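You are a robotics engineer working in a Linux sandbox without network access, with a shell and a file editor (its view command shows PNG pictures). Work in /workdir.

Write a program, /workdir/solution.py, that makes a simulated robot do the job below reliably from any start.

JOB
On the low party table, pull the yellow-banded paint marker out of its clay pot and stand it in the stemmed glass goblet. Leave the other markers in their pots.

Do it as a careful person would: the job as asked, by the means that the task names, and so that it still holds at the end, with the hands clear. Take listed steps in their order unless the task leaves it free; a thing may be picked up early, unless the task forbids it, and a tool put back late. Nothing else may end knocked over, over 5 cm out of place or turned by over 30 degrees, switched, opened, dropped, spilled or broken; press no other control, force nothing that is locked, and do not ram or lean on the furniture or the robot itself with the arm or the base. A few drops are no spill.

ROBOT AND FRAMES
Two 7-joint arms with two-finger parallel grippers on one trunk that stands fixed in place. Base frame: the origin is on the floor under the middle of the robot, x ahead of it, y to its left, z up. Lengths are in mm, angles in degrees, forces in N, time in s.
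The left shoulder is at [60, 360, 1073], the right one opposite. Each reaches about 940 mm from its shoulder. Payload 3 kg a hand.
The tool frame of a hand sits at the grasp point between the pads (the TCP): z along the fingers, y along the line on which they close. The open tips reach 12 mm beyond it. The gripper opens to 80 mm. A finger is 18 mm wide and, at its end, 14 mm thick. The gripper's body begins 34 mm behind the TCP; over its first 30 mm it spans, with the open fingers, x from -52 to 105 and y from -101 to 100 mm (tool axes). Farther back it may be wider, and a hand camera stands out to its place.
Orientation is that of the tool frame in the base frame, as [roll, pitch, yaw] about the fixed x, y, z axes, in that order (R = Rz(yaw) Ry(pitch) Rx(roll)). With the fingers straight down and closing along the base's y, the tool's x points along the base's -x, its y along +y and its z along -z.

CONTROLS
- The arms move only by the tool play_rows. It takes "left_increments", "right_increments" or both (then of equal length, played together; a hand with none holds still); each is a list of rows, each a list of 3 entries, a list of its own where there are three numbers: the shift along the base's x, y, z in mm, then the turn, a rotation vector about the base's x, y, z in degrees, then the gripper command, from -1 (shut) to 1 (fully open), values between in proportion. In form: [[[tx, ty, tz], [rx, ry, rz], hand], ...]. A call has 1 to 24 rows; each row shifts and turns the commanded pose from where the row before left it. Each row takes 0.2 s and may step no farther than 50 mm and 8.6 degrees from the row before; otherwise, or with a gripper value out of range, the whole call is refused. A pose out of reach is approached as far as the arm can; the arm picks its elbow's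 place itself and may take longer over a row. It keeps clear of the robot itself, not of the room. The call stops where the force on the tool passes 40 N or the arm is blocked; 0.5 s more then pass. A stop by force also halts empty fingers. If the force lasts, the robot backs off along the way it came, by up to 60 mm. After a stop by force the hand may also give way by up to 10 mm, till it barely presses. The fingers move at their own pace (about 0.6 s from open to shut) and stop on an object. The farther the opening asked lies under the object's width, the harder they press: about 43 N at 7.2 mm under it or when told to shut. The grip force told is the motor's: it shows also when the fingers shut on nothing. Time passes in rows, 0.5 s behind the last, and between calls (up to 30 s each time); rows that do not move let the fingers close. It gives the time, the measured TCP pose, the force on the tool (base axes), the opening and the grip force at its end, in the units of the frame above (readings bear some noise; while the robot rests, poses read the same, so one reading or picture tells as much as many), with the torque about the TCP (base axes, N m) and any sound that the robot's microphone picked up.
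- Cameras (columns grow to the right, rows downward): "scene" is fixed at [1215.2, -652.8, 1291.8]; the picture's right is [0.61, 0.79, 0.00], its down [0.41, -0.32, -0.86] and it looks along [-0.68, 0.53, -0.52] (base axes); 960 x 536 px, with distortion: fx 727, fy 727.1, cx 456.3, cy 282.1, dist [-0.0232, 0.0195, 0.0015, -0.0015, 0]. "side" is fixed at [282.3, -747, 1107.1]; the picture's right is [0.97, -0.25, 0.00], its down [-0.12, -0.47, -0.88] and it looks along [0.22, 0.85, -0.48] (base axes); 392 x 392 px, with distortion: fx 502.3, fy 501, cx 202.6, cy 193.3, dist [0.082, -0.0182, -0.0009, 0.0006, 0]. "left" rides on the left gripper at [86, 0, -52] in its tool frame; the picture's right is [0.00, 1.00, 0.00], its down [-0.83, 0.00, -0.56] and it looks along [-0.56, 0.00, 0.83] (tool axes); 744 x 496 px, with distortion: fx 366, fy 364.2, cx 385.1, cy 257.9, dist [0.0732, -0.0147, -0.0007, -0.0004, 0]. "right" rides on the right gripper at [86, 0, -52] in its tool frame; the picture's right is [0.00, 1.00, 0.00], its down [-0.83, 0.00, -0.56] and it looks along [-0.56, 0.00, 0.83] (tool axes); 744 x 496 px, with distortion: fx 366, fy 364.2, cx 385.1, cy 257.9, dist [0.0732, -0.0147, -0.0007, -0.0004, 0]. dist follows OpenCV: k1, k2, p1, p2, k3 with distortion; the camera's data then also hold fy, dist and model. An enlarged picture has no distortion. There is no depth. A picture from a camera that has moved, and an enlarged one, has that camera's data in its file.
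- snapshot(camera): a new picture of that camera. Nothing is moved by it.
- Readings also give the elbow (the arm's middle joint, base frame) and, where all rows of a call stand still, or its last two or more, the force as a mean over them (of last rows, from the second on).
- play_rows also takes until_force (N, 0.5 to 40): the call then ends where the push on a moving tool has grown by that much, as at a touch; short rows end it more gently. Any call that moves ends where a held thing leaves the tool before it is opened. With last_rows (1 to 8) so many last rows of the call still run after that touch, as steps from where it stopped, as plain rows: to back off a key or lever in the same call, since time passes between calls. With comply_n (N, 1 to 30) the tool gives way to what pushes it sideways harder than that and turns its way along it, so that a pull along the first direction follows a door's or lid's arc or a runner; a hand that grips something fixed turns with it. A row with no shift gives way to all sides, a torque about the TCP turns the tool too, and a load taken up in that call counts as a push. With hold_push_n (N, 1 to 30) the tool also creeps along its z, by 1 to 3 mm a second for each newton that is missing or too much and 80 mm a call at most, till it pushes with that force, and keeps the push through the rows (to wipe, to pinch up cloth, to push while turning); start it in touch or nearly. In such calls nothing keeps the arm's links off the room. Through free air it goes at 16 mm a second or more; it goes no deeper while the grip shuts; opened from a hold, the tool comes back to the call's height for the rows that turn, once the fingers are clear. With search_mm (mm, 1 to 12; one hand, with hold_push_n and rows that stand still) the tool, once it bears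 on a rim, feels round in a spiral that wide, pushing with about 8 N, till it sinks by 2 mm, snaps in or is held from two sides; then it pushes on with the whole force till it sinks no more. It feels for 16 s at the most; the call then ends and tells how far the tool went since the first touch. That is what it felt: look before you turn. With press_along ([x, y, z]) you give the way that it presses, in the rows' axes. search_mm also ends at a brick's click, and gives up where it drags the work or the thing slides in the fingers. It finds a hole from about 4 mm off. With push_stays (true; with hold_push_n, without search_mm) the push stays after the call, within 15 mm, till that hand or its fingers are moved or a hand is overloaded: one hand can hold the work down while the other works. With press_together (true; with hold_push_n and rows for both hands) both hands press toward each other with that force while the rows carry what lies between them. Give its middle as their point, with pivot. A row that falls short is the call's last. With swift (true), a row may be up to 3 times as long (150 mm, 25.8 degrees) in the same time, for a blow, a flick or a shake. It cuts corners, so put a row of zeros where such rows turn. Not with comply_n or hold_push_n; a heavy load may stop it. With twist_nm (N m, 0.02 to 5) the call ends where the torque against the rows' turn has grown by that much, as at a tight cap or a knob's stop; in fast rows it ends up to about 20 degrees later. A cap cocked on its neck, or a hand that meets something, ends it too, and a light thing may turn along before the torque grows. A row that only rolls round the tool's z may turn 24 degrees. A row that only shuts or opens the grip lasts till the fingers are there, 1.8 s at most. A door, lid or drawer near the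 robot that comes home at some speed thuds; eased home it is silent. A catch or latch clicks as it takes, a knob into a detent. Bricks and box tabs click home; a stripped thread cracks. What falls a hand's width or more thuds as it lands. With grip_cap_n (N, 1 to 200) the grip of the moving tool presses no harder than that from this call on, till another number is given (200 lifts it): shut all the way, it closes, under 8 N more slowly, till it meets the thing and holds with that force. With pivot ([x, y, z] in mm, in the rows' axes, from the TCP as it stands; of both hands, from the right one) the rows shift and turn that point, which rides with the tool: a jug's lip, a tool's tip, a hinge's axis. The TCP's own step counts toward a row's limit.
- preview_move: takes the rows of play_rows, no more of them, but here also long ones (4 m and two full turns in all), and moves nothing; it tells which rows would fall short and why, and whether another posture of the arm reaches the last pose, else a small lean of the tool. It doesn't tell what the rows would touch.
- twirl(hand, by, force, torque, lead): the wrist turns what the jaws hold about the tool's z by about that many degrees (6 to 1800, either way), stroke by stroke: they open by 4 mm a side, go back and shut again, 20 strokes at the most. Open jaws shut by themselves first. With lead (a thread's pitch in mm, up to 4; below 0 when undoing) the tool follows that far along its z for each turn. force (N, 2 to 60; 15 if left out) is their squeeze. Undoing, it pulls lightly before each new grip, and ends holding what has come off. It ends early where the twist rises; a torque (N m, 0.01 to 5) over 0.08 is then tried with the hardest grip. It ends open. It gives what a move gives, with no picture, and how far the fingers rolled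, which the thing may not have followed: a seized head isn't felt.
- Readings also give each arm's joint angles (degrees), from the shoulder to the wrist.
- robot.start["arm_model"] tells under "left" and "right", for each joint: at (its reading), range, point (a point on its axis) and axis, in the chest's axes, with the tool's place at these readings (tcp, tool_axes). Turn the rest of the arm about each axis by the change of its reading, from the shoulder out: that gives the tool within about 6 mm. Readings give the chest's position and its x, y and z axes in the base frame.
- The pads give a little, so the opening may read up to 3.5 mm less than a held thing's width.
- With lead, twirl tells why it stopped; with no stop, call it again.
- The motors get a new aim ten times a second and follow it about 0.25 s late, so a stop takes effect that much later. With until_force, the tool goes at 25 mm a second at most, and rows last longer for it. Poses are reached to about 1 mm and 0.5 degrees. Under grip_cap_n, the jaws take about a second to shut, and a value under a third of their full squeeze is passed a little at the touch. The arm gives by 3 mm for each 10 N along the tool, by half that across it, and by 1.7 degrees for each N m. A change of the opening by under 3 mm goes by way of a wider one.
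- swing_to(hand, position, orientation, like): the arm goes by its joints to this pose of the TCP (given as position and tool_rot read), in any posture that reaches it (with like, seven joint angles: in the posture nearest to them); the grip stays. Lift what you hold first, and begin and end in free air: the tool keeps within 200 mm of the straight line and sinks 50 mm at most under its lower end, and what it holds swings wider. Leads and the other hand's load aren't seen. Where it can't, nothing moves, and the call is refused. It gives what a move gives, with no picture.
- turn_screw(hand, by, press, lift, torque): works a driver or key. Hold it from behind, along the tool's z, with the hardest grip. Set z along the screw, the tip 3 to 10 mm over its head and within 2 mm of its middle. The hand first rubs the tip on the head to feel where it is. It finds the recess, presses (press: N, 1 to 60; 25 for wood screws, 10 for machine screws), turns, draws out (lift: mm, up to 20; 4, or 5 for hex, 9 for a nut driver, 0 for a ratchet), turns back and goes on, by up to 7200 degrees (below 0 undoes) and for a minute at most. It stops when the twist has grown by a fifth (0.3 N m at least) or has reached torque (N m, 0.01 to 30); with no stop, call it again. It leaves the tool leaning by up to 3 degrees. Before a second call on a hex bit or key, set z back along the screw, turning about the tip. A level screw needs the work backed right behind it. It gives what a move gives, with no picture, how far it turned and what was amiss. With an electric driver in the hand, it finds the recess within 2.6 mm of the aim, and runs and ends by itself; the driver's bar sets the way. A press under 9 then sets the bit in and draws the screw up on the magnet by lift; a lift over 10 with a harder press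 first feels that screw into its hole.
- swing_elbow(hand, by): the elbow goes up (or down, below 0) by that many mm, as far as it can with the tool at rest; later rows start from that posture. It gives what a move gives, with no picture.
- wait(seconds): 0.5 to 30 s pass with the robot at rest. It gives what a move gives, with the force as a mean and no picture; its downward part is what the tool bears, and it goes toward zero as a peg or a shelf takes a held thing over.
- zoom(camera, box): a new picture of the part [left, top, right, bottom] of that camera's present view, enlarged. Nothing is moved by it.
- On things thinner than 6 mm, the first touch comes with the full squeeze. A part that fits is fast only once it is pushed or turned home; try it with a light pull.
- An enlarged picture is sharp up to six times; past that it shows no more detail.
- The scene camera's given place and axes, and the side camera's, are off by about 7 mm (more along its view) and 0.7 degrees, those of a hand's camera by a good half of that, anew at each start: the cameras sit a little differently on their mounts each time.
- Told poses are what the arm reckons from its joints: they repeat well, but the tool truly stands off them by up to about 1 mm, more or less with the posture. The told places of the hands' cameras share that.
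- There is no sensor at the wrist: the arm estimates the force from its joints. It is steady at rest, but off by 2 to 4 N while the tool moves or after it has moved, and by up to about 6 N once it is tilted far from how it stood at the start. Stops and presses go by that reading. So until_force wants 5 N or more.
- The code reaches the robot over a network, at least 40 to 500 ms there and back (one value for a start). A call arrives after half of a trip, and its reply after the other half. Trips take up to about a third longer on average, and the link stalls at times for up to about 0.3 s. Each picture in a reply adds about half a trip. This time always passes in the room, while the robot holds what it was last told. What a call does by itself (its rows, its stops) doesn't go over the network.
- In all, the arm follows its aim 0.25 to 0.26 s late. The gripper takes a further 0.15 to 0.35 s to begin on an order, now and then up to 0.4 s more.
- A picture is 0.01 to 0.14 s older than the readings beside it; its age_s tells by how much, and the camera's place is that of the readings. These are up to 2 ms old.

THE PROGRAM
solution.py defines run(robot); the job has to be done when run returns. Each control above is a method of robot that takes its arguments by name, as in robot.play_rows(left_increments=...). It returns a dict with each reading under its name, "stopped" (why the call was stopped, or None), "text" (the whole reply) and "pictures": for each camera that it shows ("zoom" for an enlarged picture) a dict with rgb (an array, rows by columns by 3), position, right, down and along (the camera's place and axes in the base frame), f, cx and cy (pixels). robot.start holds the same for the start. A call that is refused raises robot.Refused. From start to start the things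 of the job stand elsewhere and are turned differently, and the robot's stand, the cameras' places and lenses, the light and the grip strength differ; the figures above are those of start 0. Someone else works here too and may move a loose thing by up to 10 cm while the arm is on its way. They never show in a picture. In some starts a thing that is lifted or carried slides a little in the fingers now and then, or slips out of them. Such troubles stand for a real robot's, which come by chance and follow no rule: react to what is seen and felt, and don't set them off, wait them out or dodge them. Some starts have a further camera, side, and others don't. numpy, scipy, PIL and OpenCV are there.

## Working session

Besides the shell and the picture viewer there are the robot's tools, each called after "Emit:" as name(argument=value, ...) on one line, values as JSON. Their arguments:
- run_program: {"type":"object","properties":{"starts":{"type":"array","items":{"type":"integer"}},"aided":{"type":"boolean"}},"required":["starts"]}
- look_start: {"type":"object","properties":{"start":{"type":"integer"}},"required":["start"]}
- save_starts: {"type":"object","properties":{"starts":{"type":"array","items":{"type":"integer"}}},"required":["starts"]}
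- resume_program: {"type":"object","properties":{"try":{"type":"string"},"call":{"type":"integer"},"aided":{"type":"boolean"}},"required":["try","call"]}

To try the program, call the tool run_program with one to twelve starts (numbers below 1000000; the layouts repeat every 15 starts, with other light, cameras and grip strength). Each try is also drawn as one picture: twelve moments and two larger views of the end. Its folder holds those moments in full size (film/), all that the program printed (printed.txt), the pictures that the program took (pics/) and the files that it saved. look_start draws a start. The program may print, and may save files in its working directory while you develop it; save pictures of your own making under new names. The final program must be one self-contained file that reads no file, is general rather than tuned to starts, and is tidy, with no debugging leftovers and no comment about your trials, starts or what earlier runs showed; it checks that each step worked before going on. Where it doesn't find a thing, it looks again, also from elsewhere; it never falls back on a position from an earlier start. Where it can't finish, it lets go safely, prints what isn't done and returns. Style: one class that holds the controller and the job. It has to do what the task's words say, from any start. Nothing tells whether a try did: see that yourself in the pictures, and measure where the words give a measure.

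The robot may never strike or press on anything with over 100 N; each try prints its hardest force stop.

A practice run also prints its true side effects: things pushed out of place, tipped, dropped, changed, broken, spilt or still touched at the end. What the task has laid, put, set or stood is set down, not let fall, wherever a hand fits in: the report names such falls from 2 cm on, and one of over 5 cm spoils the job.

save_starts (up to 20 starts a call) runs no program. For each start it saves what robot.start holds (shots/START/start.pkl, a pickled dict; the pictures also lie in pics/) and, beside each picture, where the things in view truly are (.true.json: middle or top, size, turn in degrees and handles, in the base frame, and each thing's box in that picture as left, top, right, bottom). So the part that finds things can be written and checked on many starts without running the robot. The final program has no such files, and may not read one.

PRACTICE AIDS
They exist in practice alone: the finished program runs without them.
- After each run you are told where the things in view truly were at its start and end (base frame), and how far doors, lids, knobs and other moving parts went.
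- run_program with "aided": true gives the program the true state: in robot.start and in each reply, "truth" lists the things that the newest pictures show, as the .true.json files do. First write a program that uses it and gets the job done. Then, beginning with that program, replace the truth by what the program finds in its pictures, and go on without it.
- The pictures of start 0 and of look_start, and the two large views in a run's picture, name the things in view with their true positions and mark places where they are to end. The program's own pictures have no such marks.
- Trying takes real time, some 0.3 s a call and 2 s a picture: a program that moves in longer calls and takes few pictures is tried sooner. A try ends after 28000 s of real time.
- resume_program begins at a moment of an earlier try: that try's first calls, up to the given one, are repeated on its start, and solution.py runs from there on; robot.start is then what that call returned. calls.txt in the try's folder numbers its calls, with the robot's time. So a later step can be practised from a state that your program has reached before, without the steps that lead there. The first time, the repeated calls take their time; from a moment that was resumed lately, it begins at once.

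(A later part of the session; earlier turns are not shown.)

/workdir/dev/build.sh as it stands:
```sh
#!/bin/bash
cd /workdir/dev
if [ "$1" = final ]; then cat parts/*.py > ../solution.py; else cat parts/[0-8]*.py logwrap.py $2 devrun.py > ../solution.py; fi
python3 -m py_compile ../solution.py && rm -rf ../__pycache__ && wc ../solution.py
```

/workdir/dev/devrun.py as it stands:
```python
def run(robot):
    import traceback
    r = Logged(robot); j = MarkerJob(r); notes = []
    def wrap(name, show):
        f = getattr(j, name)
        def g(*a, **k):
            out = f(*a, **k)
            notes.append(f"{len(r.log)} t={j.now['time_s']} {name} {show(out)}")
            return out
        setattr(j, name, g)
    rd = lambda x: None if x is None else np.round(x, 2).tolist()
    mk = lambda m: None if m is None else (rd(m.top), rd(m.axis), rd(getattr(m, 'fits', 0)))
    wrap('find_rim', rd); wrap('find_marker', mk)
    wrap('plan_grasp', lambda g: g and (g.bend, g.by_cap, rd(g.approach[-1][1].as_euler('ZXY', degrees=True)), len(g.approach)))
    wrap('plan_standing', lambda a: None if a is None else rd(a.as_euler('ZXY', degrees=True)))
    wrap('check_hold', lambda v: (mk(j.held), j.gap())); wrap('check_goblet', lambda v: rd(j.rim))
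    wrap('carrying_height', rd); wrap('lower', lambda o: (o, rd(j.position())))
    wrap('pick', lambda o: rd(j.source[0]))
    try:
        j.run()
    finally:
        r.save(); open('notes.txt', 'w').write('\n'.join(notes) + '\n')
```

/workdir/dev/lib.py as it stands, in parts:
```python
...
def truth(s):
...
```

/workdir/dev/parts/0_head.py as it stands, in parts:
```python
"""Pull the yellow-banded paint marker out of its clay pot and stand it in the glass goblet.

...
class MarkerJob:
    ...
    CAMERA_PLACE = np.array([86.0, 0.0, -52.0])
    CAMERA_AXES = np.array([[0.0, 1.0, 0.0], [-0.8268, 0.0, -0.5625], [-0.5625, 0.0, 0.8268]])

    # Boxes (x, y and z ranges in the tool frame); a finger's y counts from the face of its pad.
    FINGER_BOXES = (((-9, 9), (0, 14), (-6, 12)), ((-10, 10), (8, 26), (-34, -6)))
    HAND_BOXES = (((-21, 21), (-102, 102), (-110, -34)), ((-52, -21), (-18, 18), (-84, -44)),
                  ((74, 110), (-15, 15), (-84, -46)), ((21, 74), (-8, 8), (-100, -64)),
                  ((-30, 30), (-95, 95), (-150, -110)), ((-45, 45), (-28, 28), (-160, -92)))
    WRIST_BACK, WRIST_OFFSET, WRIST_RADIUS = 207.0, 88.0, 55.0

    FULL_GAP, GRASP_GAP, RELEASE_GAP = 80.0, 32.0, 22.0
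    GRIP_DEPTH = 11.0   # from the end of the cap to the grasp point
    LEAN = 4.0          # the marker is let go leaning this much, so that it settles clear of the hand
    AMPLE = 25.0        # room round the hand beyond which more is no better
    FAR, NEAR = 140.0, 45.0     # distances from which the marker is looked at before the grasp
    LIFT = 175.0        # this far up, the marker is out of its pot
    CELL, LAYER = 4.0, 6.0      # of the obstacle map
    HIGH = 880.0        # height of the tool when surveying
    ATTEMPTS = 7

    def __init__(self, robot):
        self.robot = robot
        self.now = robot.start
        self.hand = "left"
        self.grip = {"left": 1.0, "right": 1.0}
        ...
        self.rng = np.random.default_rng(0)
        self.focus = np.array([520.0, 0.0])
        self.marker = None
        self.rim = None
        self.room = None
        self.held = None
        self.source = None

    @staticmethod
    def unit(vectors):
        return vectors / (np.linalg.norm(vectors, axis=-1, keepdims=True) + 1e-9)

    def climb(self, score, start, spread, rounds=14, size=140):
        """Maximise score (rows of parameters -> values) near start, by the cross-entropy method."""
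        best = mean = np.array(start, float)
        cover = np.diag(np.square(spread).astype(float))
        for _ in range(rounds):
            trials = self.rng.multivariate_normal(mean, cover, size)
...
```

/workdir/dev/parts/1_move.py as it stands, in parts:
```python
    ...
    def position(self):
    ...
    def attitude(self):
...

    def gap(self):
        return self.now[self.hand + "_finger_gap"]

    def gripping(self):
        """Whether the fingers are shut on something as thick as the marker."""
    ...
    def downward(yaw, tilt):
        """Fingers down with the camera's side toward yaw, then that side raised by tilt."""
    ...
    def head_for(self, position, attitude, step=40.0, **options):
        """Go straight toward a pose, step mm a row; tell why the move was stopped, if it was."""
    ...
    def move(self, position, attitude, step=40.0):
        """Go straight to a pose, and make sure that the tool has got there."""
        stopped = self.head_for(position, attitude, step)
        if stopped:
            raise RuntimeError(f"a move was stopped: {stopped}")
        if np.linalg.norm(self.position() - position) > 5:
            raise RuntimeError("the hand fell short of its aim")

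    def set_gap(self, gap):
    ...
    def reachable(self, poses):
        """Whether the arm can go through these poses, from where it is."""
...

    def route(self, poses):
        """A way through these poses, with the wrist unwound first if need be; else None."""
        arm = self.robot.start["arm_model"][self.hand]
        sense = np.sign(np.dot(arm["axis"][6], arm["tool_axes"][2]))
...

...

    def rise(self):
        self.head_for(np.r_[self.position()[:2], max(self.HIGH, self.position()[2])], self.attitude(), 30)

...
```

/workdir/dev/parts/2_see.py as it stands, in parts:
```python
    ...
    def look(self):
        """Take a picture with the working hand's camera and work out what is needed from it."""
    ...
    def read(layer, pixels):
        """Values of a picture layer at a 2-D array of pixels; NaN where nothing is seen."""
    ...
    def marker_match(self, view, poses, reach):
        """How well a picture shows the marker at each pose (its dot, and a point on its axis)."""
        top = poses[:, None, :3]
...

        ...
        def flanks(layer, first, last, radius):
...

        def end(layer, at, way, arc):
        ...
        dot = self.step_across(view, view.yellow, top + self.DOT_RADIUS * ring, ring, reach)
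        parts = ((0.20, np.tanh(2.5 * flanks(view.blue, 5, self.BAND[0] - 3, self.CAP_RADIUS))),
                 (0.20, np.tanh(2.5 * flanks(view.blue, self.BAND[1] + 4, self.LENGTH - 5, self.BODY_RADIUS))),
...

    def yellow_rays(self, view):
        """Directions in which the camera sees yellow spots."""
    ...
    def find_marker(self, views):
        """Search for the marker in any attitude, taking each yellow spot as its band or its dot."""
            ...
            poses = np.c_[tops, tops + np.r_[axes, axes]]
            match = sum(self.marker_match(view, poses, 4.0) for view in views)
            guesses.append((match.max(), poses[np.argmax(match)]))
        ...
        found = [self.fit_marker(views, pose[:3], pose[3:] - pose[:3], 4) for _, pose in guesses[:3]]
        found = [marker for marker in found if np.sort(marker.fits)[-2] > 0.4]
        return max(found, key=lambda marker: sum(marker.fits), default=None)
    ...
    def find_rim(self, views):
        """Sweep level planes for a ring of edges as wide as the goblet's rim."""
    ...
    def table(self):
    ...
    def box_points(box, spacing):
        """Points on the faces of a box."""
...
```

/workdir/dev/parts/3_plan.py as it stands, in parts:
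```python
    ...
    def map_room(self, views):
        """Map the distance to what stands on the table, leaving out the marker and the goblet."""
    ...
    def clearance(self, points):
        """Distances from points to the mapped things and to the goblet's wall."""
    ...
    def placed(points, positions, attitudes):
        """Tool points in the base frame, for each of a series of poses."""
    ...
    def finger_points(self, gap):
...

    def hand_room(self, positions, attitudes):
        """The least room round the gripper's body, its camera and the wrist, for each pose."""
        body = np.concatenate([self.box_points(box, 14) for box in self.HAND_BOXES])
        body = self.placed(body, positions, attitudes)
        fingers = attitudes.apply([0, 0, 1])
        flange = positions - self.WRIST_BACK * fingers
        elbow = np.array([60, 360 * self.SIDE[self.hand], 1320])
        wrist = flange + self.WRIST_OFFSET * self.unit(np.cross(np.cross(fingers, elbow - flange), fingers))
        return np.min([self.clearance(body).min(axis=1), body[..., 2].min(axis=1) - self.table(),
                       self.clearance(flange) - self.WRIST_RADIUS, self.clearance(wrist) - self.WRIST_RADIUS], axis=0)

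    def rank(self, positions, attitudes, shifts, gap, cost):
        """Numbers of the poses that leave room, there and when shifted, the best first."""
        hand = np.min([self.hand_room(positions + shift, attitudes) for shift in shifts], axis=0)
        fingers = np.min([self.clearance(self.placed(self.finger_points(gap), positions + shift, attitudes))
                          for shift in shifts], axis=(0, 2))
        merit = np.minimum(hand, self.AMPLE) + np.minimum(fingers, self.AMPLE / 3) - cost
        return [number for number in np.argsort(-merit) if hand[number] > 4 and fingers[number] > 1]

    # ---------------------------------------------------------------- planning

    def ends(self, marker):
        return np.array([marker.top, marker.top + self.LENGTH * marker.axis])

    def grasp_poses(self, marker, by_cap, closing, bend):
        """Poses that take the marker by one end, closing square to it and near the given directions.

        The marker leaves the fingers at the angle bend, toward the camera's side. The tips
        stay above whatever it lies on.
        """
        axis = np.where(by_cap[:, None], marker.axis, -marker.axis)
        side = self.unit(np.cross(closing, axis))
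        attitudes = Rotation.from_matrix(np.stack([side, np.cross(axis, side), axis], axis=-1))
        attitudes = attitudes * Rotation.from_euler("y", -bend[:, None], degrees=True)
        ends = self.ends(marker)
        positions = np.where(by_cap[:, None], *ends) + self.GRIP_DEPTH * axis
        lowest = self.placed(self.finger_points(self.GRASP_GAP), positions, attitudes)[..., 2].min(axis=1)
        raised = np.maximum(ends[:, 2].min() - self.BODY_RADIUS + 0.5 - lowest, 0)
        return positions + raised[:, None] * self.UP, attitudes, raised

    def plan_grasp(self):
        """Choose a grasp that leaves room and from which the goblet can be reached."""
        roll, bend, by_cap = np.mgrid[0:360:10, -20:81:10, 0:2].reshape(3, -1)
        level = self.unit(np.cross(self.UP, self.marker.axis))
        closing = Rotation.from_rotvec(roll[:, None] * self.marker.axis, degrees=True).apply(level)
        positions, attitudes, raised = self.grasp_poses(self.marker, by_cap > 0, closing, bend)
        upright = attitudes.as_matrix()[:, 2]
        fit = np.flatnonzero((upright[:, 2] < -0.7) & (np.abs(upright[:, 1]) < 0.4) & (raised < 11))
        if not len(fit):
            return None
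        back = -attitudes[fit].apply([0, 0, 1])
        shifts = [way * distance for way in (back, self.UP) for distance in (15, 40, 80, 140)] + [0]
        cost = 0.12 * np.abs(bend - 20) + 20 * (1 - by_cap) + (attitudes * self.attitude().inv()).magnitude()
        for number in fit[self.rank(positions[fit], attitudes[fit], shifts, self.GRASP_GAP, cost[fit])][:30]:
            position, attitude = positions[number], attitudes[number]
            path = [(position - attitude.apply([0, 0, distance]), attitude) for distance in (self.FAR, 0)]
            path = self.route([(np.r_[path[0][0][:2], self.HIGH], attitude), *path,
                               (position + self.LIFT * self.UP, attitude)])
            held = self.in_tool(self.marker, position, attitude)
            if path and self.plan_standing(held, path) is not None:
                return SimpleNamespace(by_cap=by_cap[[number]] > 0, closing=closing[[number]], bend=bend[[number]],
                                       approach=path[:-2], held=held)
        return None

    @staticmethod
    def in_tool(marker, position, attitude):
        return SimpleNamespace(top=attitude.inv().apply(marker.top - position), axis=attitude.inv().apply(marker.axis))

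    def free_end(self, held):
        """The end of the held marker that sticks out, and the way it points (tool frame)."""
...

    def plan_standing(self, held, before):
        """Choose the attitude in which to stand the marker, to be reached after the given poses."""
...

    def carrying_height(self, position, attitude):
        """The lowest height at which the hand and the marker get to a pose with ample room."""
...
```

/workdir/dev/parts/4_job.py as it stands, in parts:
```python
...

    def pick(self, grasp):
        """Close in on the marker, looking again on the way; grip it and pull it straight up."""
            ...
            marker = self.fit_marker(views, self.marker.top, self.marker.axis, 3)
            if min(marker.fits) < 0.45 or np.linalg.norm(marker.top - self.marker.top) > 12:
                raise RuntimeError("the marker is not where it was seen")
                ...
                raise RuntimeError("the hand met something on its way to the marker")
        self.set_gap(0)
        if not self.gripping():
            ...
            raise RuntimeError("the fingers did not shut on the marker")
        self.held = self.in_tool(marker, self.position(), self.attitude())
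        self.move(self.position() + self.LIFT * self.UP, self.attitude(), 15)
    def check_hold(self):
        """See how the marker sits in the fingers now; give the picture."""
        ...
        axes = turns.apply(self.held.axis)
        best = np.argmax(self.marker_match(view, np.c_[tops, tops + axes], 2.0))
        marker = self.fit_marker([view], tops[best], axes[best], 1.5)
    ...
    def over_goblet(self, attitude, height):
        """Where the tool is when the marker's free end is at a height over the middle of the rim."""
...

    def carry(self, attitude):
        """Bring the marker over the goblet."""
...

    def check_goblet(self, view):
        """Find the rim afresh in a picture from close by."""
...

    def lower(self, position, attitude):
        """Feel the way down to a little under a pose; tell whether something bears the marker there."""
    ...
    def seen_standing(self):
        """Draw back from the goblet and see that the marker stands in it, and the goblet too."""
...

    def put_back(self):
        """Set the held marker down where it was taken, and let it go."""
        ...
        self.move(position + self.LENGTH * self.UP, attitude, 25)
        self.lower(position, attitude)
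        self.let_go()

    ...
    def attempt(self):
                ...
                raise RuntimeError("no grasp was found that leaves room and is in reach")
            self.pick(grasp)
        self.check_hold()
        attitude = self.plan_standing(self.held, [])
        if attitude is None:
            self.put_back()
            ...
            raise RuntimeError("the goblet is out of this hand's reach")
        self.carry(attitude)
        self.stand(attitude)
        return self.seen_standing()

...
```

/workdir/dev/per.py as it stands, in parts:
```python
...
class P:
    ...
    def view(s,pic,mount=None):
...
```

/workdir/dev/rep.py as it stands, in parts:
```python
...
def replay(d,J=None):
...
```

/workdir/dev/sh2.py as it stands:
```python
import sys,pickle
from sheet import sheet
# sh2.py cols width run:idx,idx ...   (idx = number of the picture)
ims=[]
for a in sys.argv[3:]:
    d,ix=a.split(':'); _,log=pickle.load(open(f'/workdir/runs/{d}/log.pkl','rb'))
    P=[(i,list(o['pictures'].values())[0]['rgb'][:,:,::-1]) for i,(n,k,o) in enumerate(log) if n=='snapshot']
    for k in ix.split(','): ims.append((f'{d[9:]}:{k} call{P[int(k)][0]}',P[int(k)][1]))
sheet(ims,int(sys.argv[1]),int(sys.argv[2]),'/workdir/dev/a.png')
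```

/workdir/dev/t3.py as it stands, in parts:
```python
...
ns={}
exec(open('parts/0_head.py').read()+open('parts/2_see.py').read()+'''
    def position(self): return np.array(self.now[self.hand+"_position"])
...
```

```bash
cd /workdir/dev; python3 - <<'EOF'
p='parts/1_move.py'; s=open(p).read()
a=s.index('    def route(self'); b=s.index('    def rise(self)')
s=s[:a]+'''    def unwound(self):
        """The present pose with the last joint in the middle of its range, free to turn either way."""
        arm = self.robot.start["arm_model"][self.hand]
        roll = np.sign(np.dot(arm["axis"][6], arm["tool_axes"][2])) * (np.mean(arm["range"][6]) - self.joints()[6])
        return self.position(), self.attitude() * Rotation.from_euler("z", roll, degrees=True)

    def travel(self, position, attitude):
        """Go to a pose high over the table, or as near to it as the arm gets."""
        way = [(position, attitude)]
        if not self.reachable(way) and self.reachable([self.unwound()] + way):
            way.insert(0, self.unwound())
        for pose in way:
            stopped = self.head_for(*pose)
            if stopped:
                raise RuntimeError(f"a move was stopped ({stopped})")

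'''+s[b:]
s=s.replace('''    def gap(self):''','''    def joints(self):
        return np.array(self.now[self.hand + "_joint angles"], float)

    def gap(self):''').replace('stopped: {stopped}','stopped ({stopped})')
open(p,'w').write(s)

p='parts/2_see.py'; s=open(p).read()
a=s.index('        parts = ((0.20'); b=s.index('    def yellow_rays')
s=s[:a]+'''        outline = ((0.20, np.tanh(2.5 * flanks(view.blue, 5, self.BAND[0] - 3, self.CAP_RADIUS))),
                   (0.20, np.tanh(2.5 * flanks(view.blue, self.BAND[1] + 4, self.LENGTH - 5, self.BODY_RADIUS))),
                   (0.06, np.tanh(2.5 * end(view.blue, self.LENGTH, 1, arc * np.sign(facing)))))
        colour = ((0.17, flanks(view.yellow, self.BAND[0] + 3, self.BAND[1] - 3, self.BODY_RADIUS)),
                  (0.11, end(view.yellow, self.BAND[0], -1, arc)),
                  (0.11, end(view.yellow, self.BAND[1], 1, arc)),
                  (0.15, dot * np.clip(5 * facing[..., 0], 0, 1)))
        return np.array([sum(weight * np.nan_to_num(part).mean(axis=1) for weight, part in parts)
                         for parts in (outline, colour)])

    def fit_marker(self, views, top, axis, spread):
        """Refine a marker pose. Its fit to a picture is high only if outline and colour both match."""
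        weights = np.array([1 / np.linalg.norm(view.origin - top) for view in views])

        def match(poses, reach):
            return weights @ [self.marker_match(view, poses, reach).sum(axis=0) for view in views]

        pose = np.r_[top, top + 60 * axis]
        pose, _ = self.climb(lambda poses: match(poses, 2.5), pose, [spread] * 6, rounds=10)
        pose, _ = self.climb(lambda poses: match(poses, 0.6), pose, [1.2] * 6)
        fits = [2 * np.sqrt(self.marker_match(view, pose[None], 2.0).clip(0).prod()) for view in views]
        return SimpleNamespace(top=pose[:3], axis=self.unit(pose[3:] - pose[:3]), fits=fits)

'''+s[b:]
s=s.replace('"""How well a picture shows the marker at each pose (its dot, and a point on its axis)."""','"""How well a picture shows the marker\'s outline, and its yellow, at each pose (dot, point on the axis)."""')
s=s.replace('match = sum(self.marker_match(view, poses, 4.0) for view in views)','match = sum(self.marker_match(view, poses, 4.0).sum(axis=0) for view in views)')
open(p,'w').write(s)

p='parts/3_plan.py'; s=open(p).read()
a=s.index('    def hand_room'); b=s.index('    def ends(self')
s=s[:a]+'''    def hand_room(self, positions, attitudes):
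        """The least room round the gripper's body and its camera, for each pose."""
        body = self.placed(np.concatenate([self.box_points(box, 14) for box in self.HAND_BOXES]), positions, attitudes)
        return np.minimum(self.clearance(body), body[..., 2] - self.table()).min(axis=1)

    def arm_room(self, angles):
        """The least room round the wrist and the forearm, for each row of joint angles."""
        points, axes, (tcp, tool) = self.links(angles)
        balls = [points[5] - back * axes[4] + aside * axes[5] for back, aside in self.FOREARM_BALLS]
        return self.clearance(np.array([*balls, tcp - tool.apply([0, 0, self.WRIST_BACK])])).min(axis=0) - self.ARM_RADIUS

    def links(self, angles):
        """Points on the joints' axes, those axes and the tool's pose, for each row of joint angles."""
        arm = self.robot.start["arm_model"][self.hand]
        turn = Rotation.from_matrix([np.transpose(self.now["chest axes"])] * len(angles))
        shift, points, axes = self.now["chest position"], [], []
        for angle, point, axis in zip((angles - arm["at"]).T, arm["point"], arm["axis"]):
            points.append(shift + turn.apply(point))
            axes.append(turn.apply(axis))
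            turn = turn * Rotation.from_rotvec(np.outer(angle, axis), degrees=True)
            shift = points[-1] - turn.apply(point)
        tool = shift + turn.apply(arm["tcp"]), turn * Rotation.from_matrix(np.transpose(arm["tool_axes"]))
        return np.array(points), np.array(axes), tool

    def follow(self, angles, positions, attitudes):
        """Joint angles after straight moves to these poses, and the degrees left to a joint's end.

        Like the robot, this moves the joints as little as it can. Out of reach, none are left.
        """
        low, high = np.transpose(self.robot.start["arm_model"][self.hand]["range"])
        for steps_left in (*range(10, 0, -1), 1, 1, 1):
            points, axes, (tcp, tool) = self.links(angles)
            error = np.c_[(positions - tcp) / 300, (attitudes * tool.inv()).as_rotvec()]
            effect = np.dstack([np.cross(axes, tcp - points) / 300, axes]).transpose(1, 2, 0)
            change = (np.linalg.pinv(effect, 0.005) @ error[..., None])[..., 0] / steps_left
            angles = np.clip(angles + np.degrees(change), low, high)
        spare = np.minimum(angles - low, high - angles).min(axis=1) + 1
        return angles, np.where(np.linalg.norm(error, axis=1) < 0.02, spare, 0)

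    def rehearse(self, angles, path, gap, cost):
        """Try many ways at once, each pose of the path being a row of alternatives.

        Gives the numbers of the ways that leave room, the safest first, and their last joint angles.
        """
        angles, least = np.tile(angles, (len(cost), 1)), np.inf
        for positions, attitudes in path:
            angles, spare = self.follow(angles, positions, attitudes)
            fingers = self.clearance(self.placed(self.finger_points(gap), positions, attitudes)).min(axis=1)
            least = np.minimum(least, [self.hand_room(positions, attitudes), self.arm_room(angles), fingers, spare])
        risk = cost + [100, 100, 30, 10] @ (1 / np.maximum(least, 0.1))
        return [number for number in np.argsort(risk) if np.all(least[:, number] > [3, 3, 1, 0])], angles

    # ---------------------------------------------------------------- planning

'''+s[b:]
a=s.index('    def plan_grasp'); b=s.index('    @staticmethod\n    def in_tool')
s=s[:a]+'''    def plan_grasp(self):
        """Choose a grasp that leaves room and from which the marker can be stood in the goblet."""
        roll, bend, by_cap = np.mgrid[0:360:10, -20:81:5, 0:2].reshape(3, -1)
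        level = self.unit(np.cross(self.UP, self.marker.axis))
        closing = Rotation.from_rotvec(roll[:, None] * self.marker.axis, degrees=True).apply(level)
        positions, attitudes, raised = self.grasp_poses(self.marker, by_cap > 0, closing, bend)
        upward = attitudes.inv().apply(self.UP)
        tilt = np.degrees(np.arccos(np.clip(-upward[:, 2], -1, 1)))
        cost = 0.1 * np.abs(bend - 20) + 0.08 * tilt + 15 * (1 - by_cap)
        fit = (tilt < 45) & (np.abs(upward[:, 1]) < 0.4) & (raised < 11) & (self.hand_room(positions, attitudes) > 3)
        if not fit.any():
            return None
        positions, attitudes, closing, bend, by_cap = (a[fit] for a in (positions, attitudes, closing, bend, by_cap))
        way_in = [positions - attitudes.apply([0, 0, distance]) for distance in (self.FAR, 80, 40, 15, 0)]
        way_out = [positions + height * self.UP for height in (20, 50, 100, self.LIFT)]
        above = way_in[0] * [1, 1, 0] + self.HIGH * self.UP
        path = [(places, attitudes) for places in (above, *way_in, *way_out)]
        start, _ = self.follow(self.joints()[None], *self.unwound())
        numbers, angles = self.rehearse(start, path, self.GRASP_GAP, cost[fit])
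        for number in numbers[:25]:
            way = [self.unwound()] + [(places[number], attitudes[number]) for places, _ in path]
            held = self.in_tool(self.marker, positions[number], attitudes[number])
            if self.reachable(way) and self.plan_standing(held, angles[number], way):
                return SimpleNamespace(approach=way[:3], by_cap=by_cap[[number]] > 0,
                                       closing=closing[[number]], bend=bend[[number]])
        return None

'''+s[b:]
a=s.index('    def plan_standing'); b=s.index('    def carrying_height')
s=s[:a]+'''    def plan_standing(self, held, angles, way):
        """Choose the attitudes in which to look into the goblet and to stand the marker in it.

        The arm first goes the given way, which ends with the given joint angles.
        """
        tip, pointing = self.free_end(held)
        yaw, lean = np.reshape(np.meshgrid(np.arange(0, 360, 15), self.LEAN * np.array([1, -1, 2, -2])), (2, -1))
        looking = self.downward(yaw, -12)
        attitudes = self.downward(yaw, lean - np.degrees(np.arctan2(pointing[0], pointing[2])))
        at_rim = self.rim - attitudes.apply(tip)
        path = [(at_rim + self.HOVER * self.UP, looking)]
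        path += [(at_rim + height * self.UP, attitudes) for height in np.linspace(self.HOVER, -self.BOWL_DEPTH, 4)]
        present = self.links(angles[None])[2][1]
        cost = 0.5 * np.abs(lean) + (attitudes * present.inv()).magnitude()
        for number in self.rehearse(angles, path, self.RELEASE_GAP, cost)[0][:6]:
            poses = [(places[number], turns[number]) for places, turns in path]
            if self.reachable(way + poses + [(poses[-1][0] - 8 * self.UP, attitudes[number])]):
                return looking[number], attitudes[number]
        return None

'''+s[b:]
open(p,'w').write(s)

p='parts/0_head.py'; s=open(p).read()
s=s.replace('''    WRIST_BACK, WRIST_OFFSET, WRIST_RADIUS = 207.0, 88.0, 55.0
''','''
    # The arm as balls: one behind the tool, the others back from the wrist and aside along its axis.
    ARM_RADIUS, WRIST_BACK = 57.0, 203.0
    FOREARM_BALLS = ((0, -10), (0, 35), (0, 85), (80, 70), (160, 55), (240, 10), (320, 0))
''')
s=s.replace('''    CELL, LAYER''','''    HOVER = 30.0        # of the marker over the rim, before it goes in
    CELL, LAYER''').replace("# room round the hand beyond which more is no better","# room round the marker and the hand while carrying")
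open(p,'w').write(s)

p='parts/4_job.py'; s=open(p).read()
s=s.replace("min(marker.fits) < 0.45","min(marker.fits) < 0.3")
s=s.replace("np.c_[tops, tops + axes], 2.0))","np.c_[tops, tops + axes], 2.0).sum(axis=0))")
a=s.index('    def carry('); b=s.index('    def check_goblet')
s=s[:a]+'''    def carry(self, looking, attitude):
        """Bring the marker over the goblet, with the camera looking into it."""
        aim = self.over_goblet(attitude, self.HOVER)
        aim[2] = self.carrying_height(aim, looking)
        if aim[2] > self.position()[2]:
            self.move(np.r_[self.position()[:2], aim[2]], self.attitude(), 20)
        self.move(aim, looking, 25)

'''+s[b:]
a=s.index('    def lower('); b=s.index('    def put_back')
s=s[:a]+'''    def feel_down(self, position, attitude, step):
        """Go down gently; tell whether the marker was borne before the tool got to this pose.

        The estimate of the force drifts, so a touch well short of the pose is tried again.
        """
        for _ in range(3):
            stopped = self.head_for(position, attitude, step, until_force=5)
            if not self.gripping():
                raise RuntimeError("the marker has slipped out of the fingers")
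            if stopped and "force" not in stopped:
                raise RuntimeError(f"a move was stopped ({stopped})")
            if not stopped or self.position()[2] < position[2] + 2 * self.SLACK:
                return bool(stopped)
        raise RuntimeError("the marker met something on its way down")

    def let_go(self):
        self.set_gap(self.RELEASE_GAP)
        self.held = None
        self.move(self.position() + 60 * self.UP, self.attitude(), 12)

    def stand(self, attitude):
        """Lower the marker to the bottom of the goblet and let it go there."""
        self.check_goblet(self.check_hold())
        self.move(self.position(), attitude, 25)
        self.move(self.over_goblet(attitude, self.HOVER), attitude, 15)
        self.feel_down(self.over_goblet(attitude, 2 * self.SLACK - self.BOWL_DEPTH), attitude, 5)
        self.check_hold()
        if not self.feel_down(self.over_goblet(attitude, -self.SLACK - self.BOWL_DEPTH), attitude, 2):
            raise RuntimeError("the bottom of the goblet was not felt")
        self.let_go()

    def in_goblet(self, marker):
        low, high = sorted(self.ends(marker) - self.rim, key=lambda end: end[2])
        return np.linalg.norm(low[:2]) < 0.8 * self.RIM_RADIUS and abs(low[2] + self.BOWL_DEPTH) < 20 and high[2] > 0

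'''+s[b:]
s=s.replace("        self.lower(position, attitude)\n","        self.feel_down(position - self.SLACK * self.UP, attitude, 4)\n")
s=s.replace('''        attitude = self.plan_standing(self.held, [])
        if attitude is None:''','''        attitudes = self.plan_standing(self.held, self.joints(), [])
        if attitudes is None:''').replace('''        self.carry(attitude)
        self.stand(attitude)
        return self.seen_standing()''','''        self.carry(*attitudes)
        self.stand(attitudes[1])
        return False''')
open(p,'w').write(s)
p='parts/0_head.py'; s=open(p).read()
s=s.replace('''    CELL, LAYER''','''    SLACK = 12.0        # by which a touch may come above or below where it is expected
    CELL, LAYER''')
open(p,'w').write(s)
p='devrun.py'; s=open(p).read()
s=s.replace("rd(a.as_euler('ZXY', degrees=True))","yt(a[1])").replace("rd(g.approach[-1][1].as_euler('ZXY', degrees=True)), len(g.approach)","yt(g.approach[-1][1])").replace("wrap('lower'","wrap('feel_down'")
s=s.replace("    mk =","    yt = lambda a: (round(np.degrees(np.arctan2(*a.apply([1, 0, 0])[1::-1])) % 360), rd(a.apply([0, 0, 1])))\n    mk =")
open(p,'w').write(s)
EOF
cat > t8.py <<'EOF'
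from rep import *
import sys
yt = lambda a: (round(np.degrees(np.arctan2(*a.apply([1, 0, 0])[1::-1])) % 360), a.apply([0, 0, 1]).round(2))
for d in sys.argv[1:]:
    j,V=replay(d); W=V; V=V[:6]; j.now=V[-1].now; j.rim=j.find_rim(V)
    f0=j.fit_marker; seen=[]
    j.fit_marker=lambda *a:(seen.append(f0(*a)),seen[-1])[1]
    j.marker=j.find_marker(V); j.fit_marker=f0
    for m in seen: print('  ',m.top.round(),np.round(m.fits,2))
    j.map_room(V); t1=time.time()
    p0=j.plan_standing; j.plan_standing=lambda *a:(seen.append(p0(*a)),seen[-1])[1]
    g=j.plan_grasp(); print(d,round(time.time()-t1,1),g.bend,yt(g.approach[-1][1]),yt(seen[-1][1]))
    if len(W)>6: print('close',np.round(j.fit_marker([W[6]],j.marker.top,j.marker.axis,3).fits,2))
    if len(W)>12 and '100' not in d:
        seen=[]; j.fit_marker=lambda *a:(seen.append(f0(*a)),seen[-1])[1]; j.find_marker(W[-6:])
        for m in seen: print('  end',m.top.round(),np.round(m.fits,2))
EOF
python3 t8.py ../runs/007_* ../runs/006_start[09]
```

```text
   [458. -49. 538.] [0.54 0.64 0.51 0.39 0.43 0.45]
   [458. -49. 538.] [0.54 0.64 0.52 0.39 0.43 0.45]
   [458. -49. 538.] [0.54 0.64 0.52 0.39 0.43 0.45]
../runs/007_start100 1.2 [35] (350, array([-0.51, -0.18, -0.84])) (300, array([-0.26,  0.45, -0.86]))
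close [0.53]
   [456. -50. 537.] [0.51 0.57 0.5  0.38 0.41 0.44]
   [456. -50. 537.] [0.51 0.57 0.5  0.37 0.41 0.44]
   [456. -50. 537.] [0.51 0.57 0.5  0.37 0.41 0.44]
../runs/007_start101 1.1 [35] (359, array([-0.51, -0.26, -0.82])) (315, array([-0.36,  0.36, -0.86]))
close [0.93]
  end [599.  73. 596.] [0.45 0.47 0.38 0.44 0.52 0.55]
  end [599.  73. 596.] [0.44 0.47 0.38 0.43 0.52 0.55]
  end [332. 332. 555.] [0.   0.   0.   0.11 0.18 0.32]
   [509.   1. 539.] [0.59 0.6  0.47 0.43 0.41 0.46]
   [510.   1. 539.] [0.59 0.6  0.47 0.43 0.41 0.46]
   [385. 382. 558.] [0.   0.   0.   0.2  0.33 0.31]
../runs/007_start112 1.0 [30] (345, array([-0.42, -0.12, -0.9 ])) (285, array([-0.14,  0.54, -0.83]))
close [0.76]
  end [645. 115. 600.] [0.47 0.43 0.37 0.36 0.51 0.46]
  end [645. 115. 600.] [0.47 0.43 0.37 0.36 0.51 0.46]
  end [667. 103. 447.] [0.   0.   0.17 0.   0.09 0.09]
   [457. -98. 538.] [0.44 0.52 0.43 0.37 0.31 0.44]
   [457. -98. 538.] [0.44 0.53 0.43 0.37 0.31 0.44]
   [282. 269. 503.] [0.28 0.13 0.   0.   0.24 0.29]
../runs/006_start0 1.0 [25] (323, array([-0.29,  0.02, -0.96])) (315, array([-0.34,  0.34, -0.87]))
   [ 506. -100.  539.] [0.45 0.48 0.43 0.34 0.3  0.4 ]
   [336. 269. 496.] [0.23 0.22 0.11 0.12 0.3  0.28]
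   [335. 269. 503.] [0.23 0.2  0.23 0.16 0.29 0.24]
../runs/006_start9 1.1 [30] (342, array([-0.42, -0.12, -0.9 ])) (300, array([-0.28,  0.48, -0.83]))
```

```bash
cd /workdir/dev; cat > t9.py <<'EOF'
from rep import *
import sys
A=np.array([-0.26*.242,.96*.242,.97])
for d in sys.argv[1:]:
    j,V=replay(d); s=int(d.split('start')[1])%15; top=np.array(truth(s)['yellow-banded paint marker']['centre'])+68*A
    j.rim=j.find_rim(V[:6]); m=j.find_marker(V[:6]); print(d,(m.top-top).round(1))
    sets=[[V[6]],V[:7]]+([V[6:8],V[:8]] if '100' not in d else [])
    for S in sets:
        print(len(S),*[f'{(f.top-top).round(1)} {f.fits[-1]:.2f}' for f in [j.fit_marker(S,m.top,m.axis,3) for _ in range(4)]])
EOF
sed -i 's|weights = np.array(\[1 / np.linalg.norm(view.origin - top) for view in views\])|weights = np.array([np.linalg.norm(view.origin - top) ** -2 for view in views])|' parts/2_see.py; python3 t9.py ../runs/007_*
```

```text
../runs/007_start100 [ 0.9  0.1 -1.7]
1 [-7.8 -1.3 -2.2] 0.52 [-4.7 -0.5 -0.6] 0.53 [-4.1 -0.4 -0.3] 0.53 [-6.7 -0.9 -1.7] 0.58
7 [0.7 0.7 2. ] 0.54 [0.7 0.7 2. ] 0.54 [0.7 0.7 2. ] 0.53 [0.6 0.7 2. ] 0.54
../runs/007_start101 [-1.2 -0.5 -2.6]
1 [ 0.4 -0.1  2.1] 0.93 [ 0.3 -0.1  2. ] 0.93 [ 0.3 -0.1  2. ] 0.93 [ 0.4 -0.1  2.2] 0.93
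7 [-1.1  0.5  0.6] 0.93 [-1.1  0.5  0.6] 0.93 [-1.1  0.5  0.6] 0.93 [-1.1  0.5  0.6] 0.93
2 [-1.1  0.1  0.1] 0.90 [-1.1  0.1  0.1] 0.90 [-1.   0.1  0.1] 0.90 [-1.1  0.1  0. ] 0.90
8 [-1.2  0.2 -0. ] 0.90 [-1.2  0.2  0. ] 0.90 [-1.1  0.1  0.1] 0.90 [-1.1  0.1  0. ] 0.90
../runs/007_start112 [ 2.7 -0.9 -1.1]
1 [-1.3 -0.6  1.8] 0.76 [-1.  -0.8  2.2] 0.76 [-0.1 -1.1  2.9] 0.75 [-0.4 -0.9  2.6] 0.75
7 [ 1.5 -1.6  4.6] 0.57 [ 1.4 -1.6  4.6] 0.58 [ 1.4 -1.5  4.6] 0.58 [ 1.4 -1.6  4.6] 0.58
2 [-1.  -0.9  1.2] 0.77 [-1.  -0.9  1.2] 0.77 [-1.  -1.   1.2] 0.77 [-1.  -0.9  1.2] 0.77
8 [ 2.4 -2.2  3.8] 0.67 [ 2.6 -2.2  3.9] 0.66 [ 2.5 -2.2  3.8] 0.67 [ 2.5 -2.2  3.8] 0.67
```

```bash
cd /workdir/dev; python3 - <<'EOF'
p='parts/4_job.py'; s=open(p).read()
a=s.index('    def pick('); b=s.index('        self.set_gap(0)')
s=s[:a]+'''    def aim_at_marker(self, grasp, views):
        """See that the marker is still there, and set the grasp right by the newest picture."""
        marker = self.fit_marker(views, self.marker.top, self.marker.axis, 3)
        if marker.fits[-1] < 0.3 or np.linalg.norm(marker.top - self.marker.top) > 12:
            raise RuntimeError("the marker is not where it was seen")
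        self.marker = marker
        positions, attitudes, _ = self.grasp_poses(marker, grasp.by_cap, grasp.closing, grasp.bend)
        return positions[0], attitudes[0]

    def pick(self, grasp, views):
        """Close in on the marker, looking twice more on the way; grip it and pull it straight up."""
        self.set_gap(self.GRASP_GAP)
        for pose in grasp.approach:
            self.move(*pose)
        far = self.look()
        position, attitude = self.aim_at_marker(grasp, views + [far])
        self.move(position - attitude.apply([0, 0, self.NEAR]), attitude, 25)
        position, attitude = self.source = self.aim_at_marker(grasp, [far, self.look()])
        self.head_for(position, attitude, 5, until_force=7)
        if np.linalg.norm(self.position() - position) > 5:
            raise RuntimeError("the hand met something on its way to the marker")
'''+s[b:]
s=s.replace("self.held = self.in_tool(marker, self.position(), self.attitude())","self.held = self.in_tool(self.marker, self.position(), self.attitude())").replace("self.pick(grasp)","self.pick(grasp, views)")
open(p,'w').write(s)
p='parts/3_plan.py'; s=open(p).read()
s=s.replace("0.08 * tilt","0.13 * tilt"); open(p,'w').write(s)
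p='parts/2_see.py'; s=open(p).read()
s=s.replace("np.sort(marker.fits)[-2] > 0.4]","np.sort(marker.fits)[-2] > 0.36]"); open(p,'w').write(s)
p='devrun.py'; s=open(p).read()
s=s.replace("    wrap('pick'","    wrap('aim_at_marker', lambda o: mk(j.marker))\n    wrap('pick'"); open(p,'w').write(s)
EOF
./build.sh dev
```

```text
  810  4939 43632 ../solution.py
```

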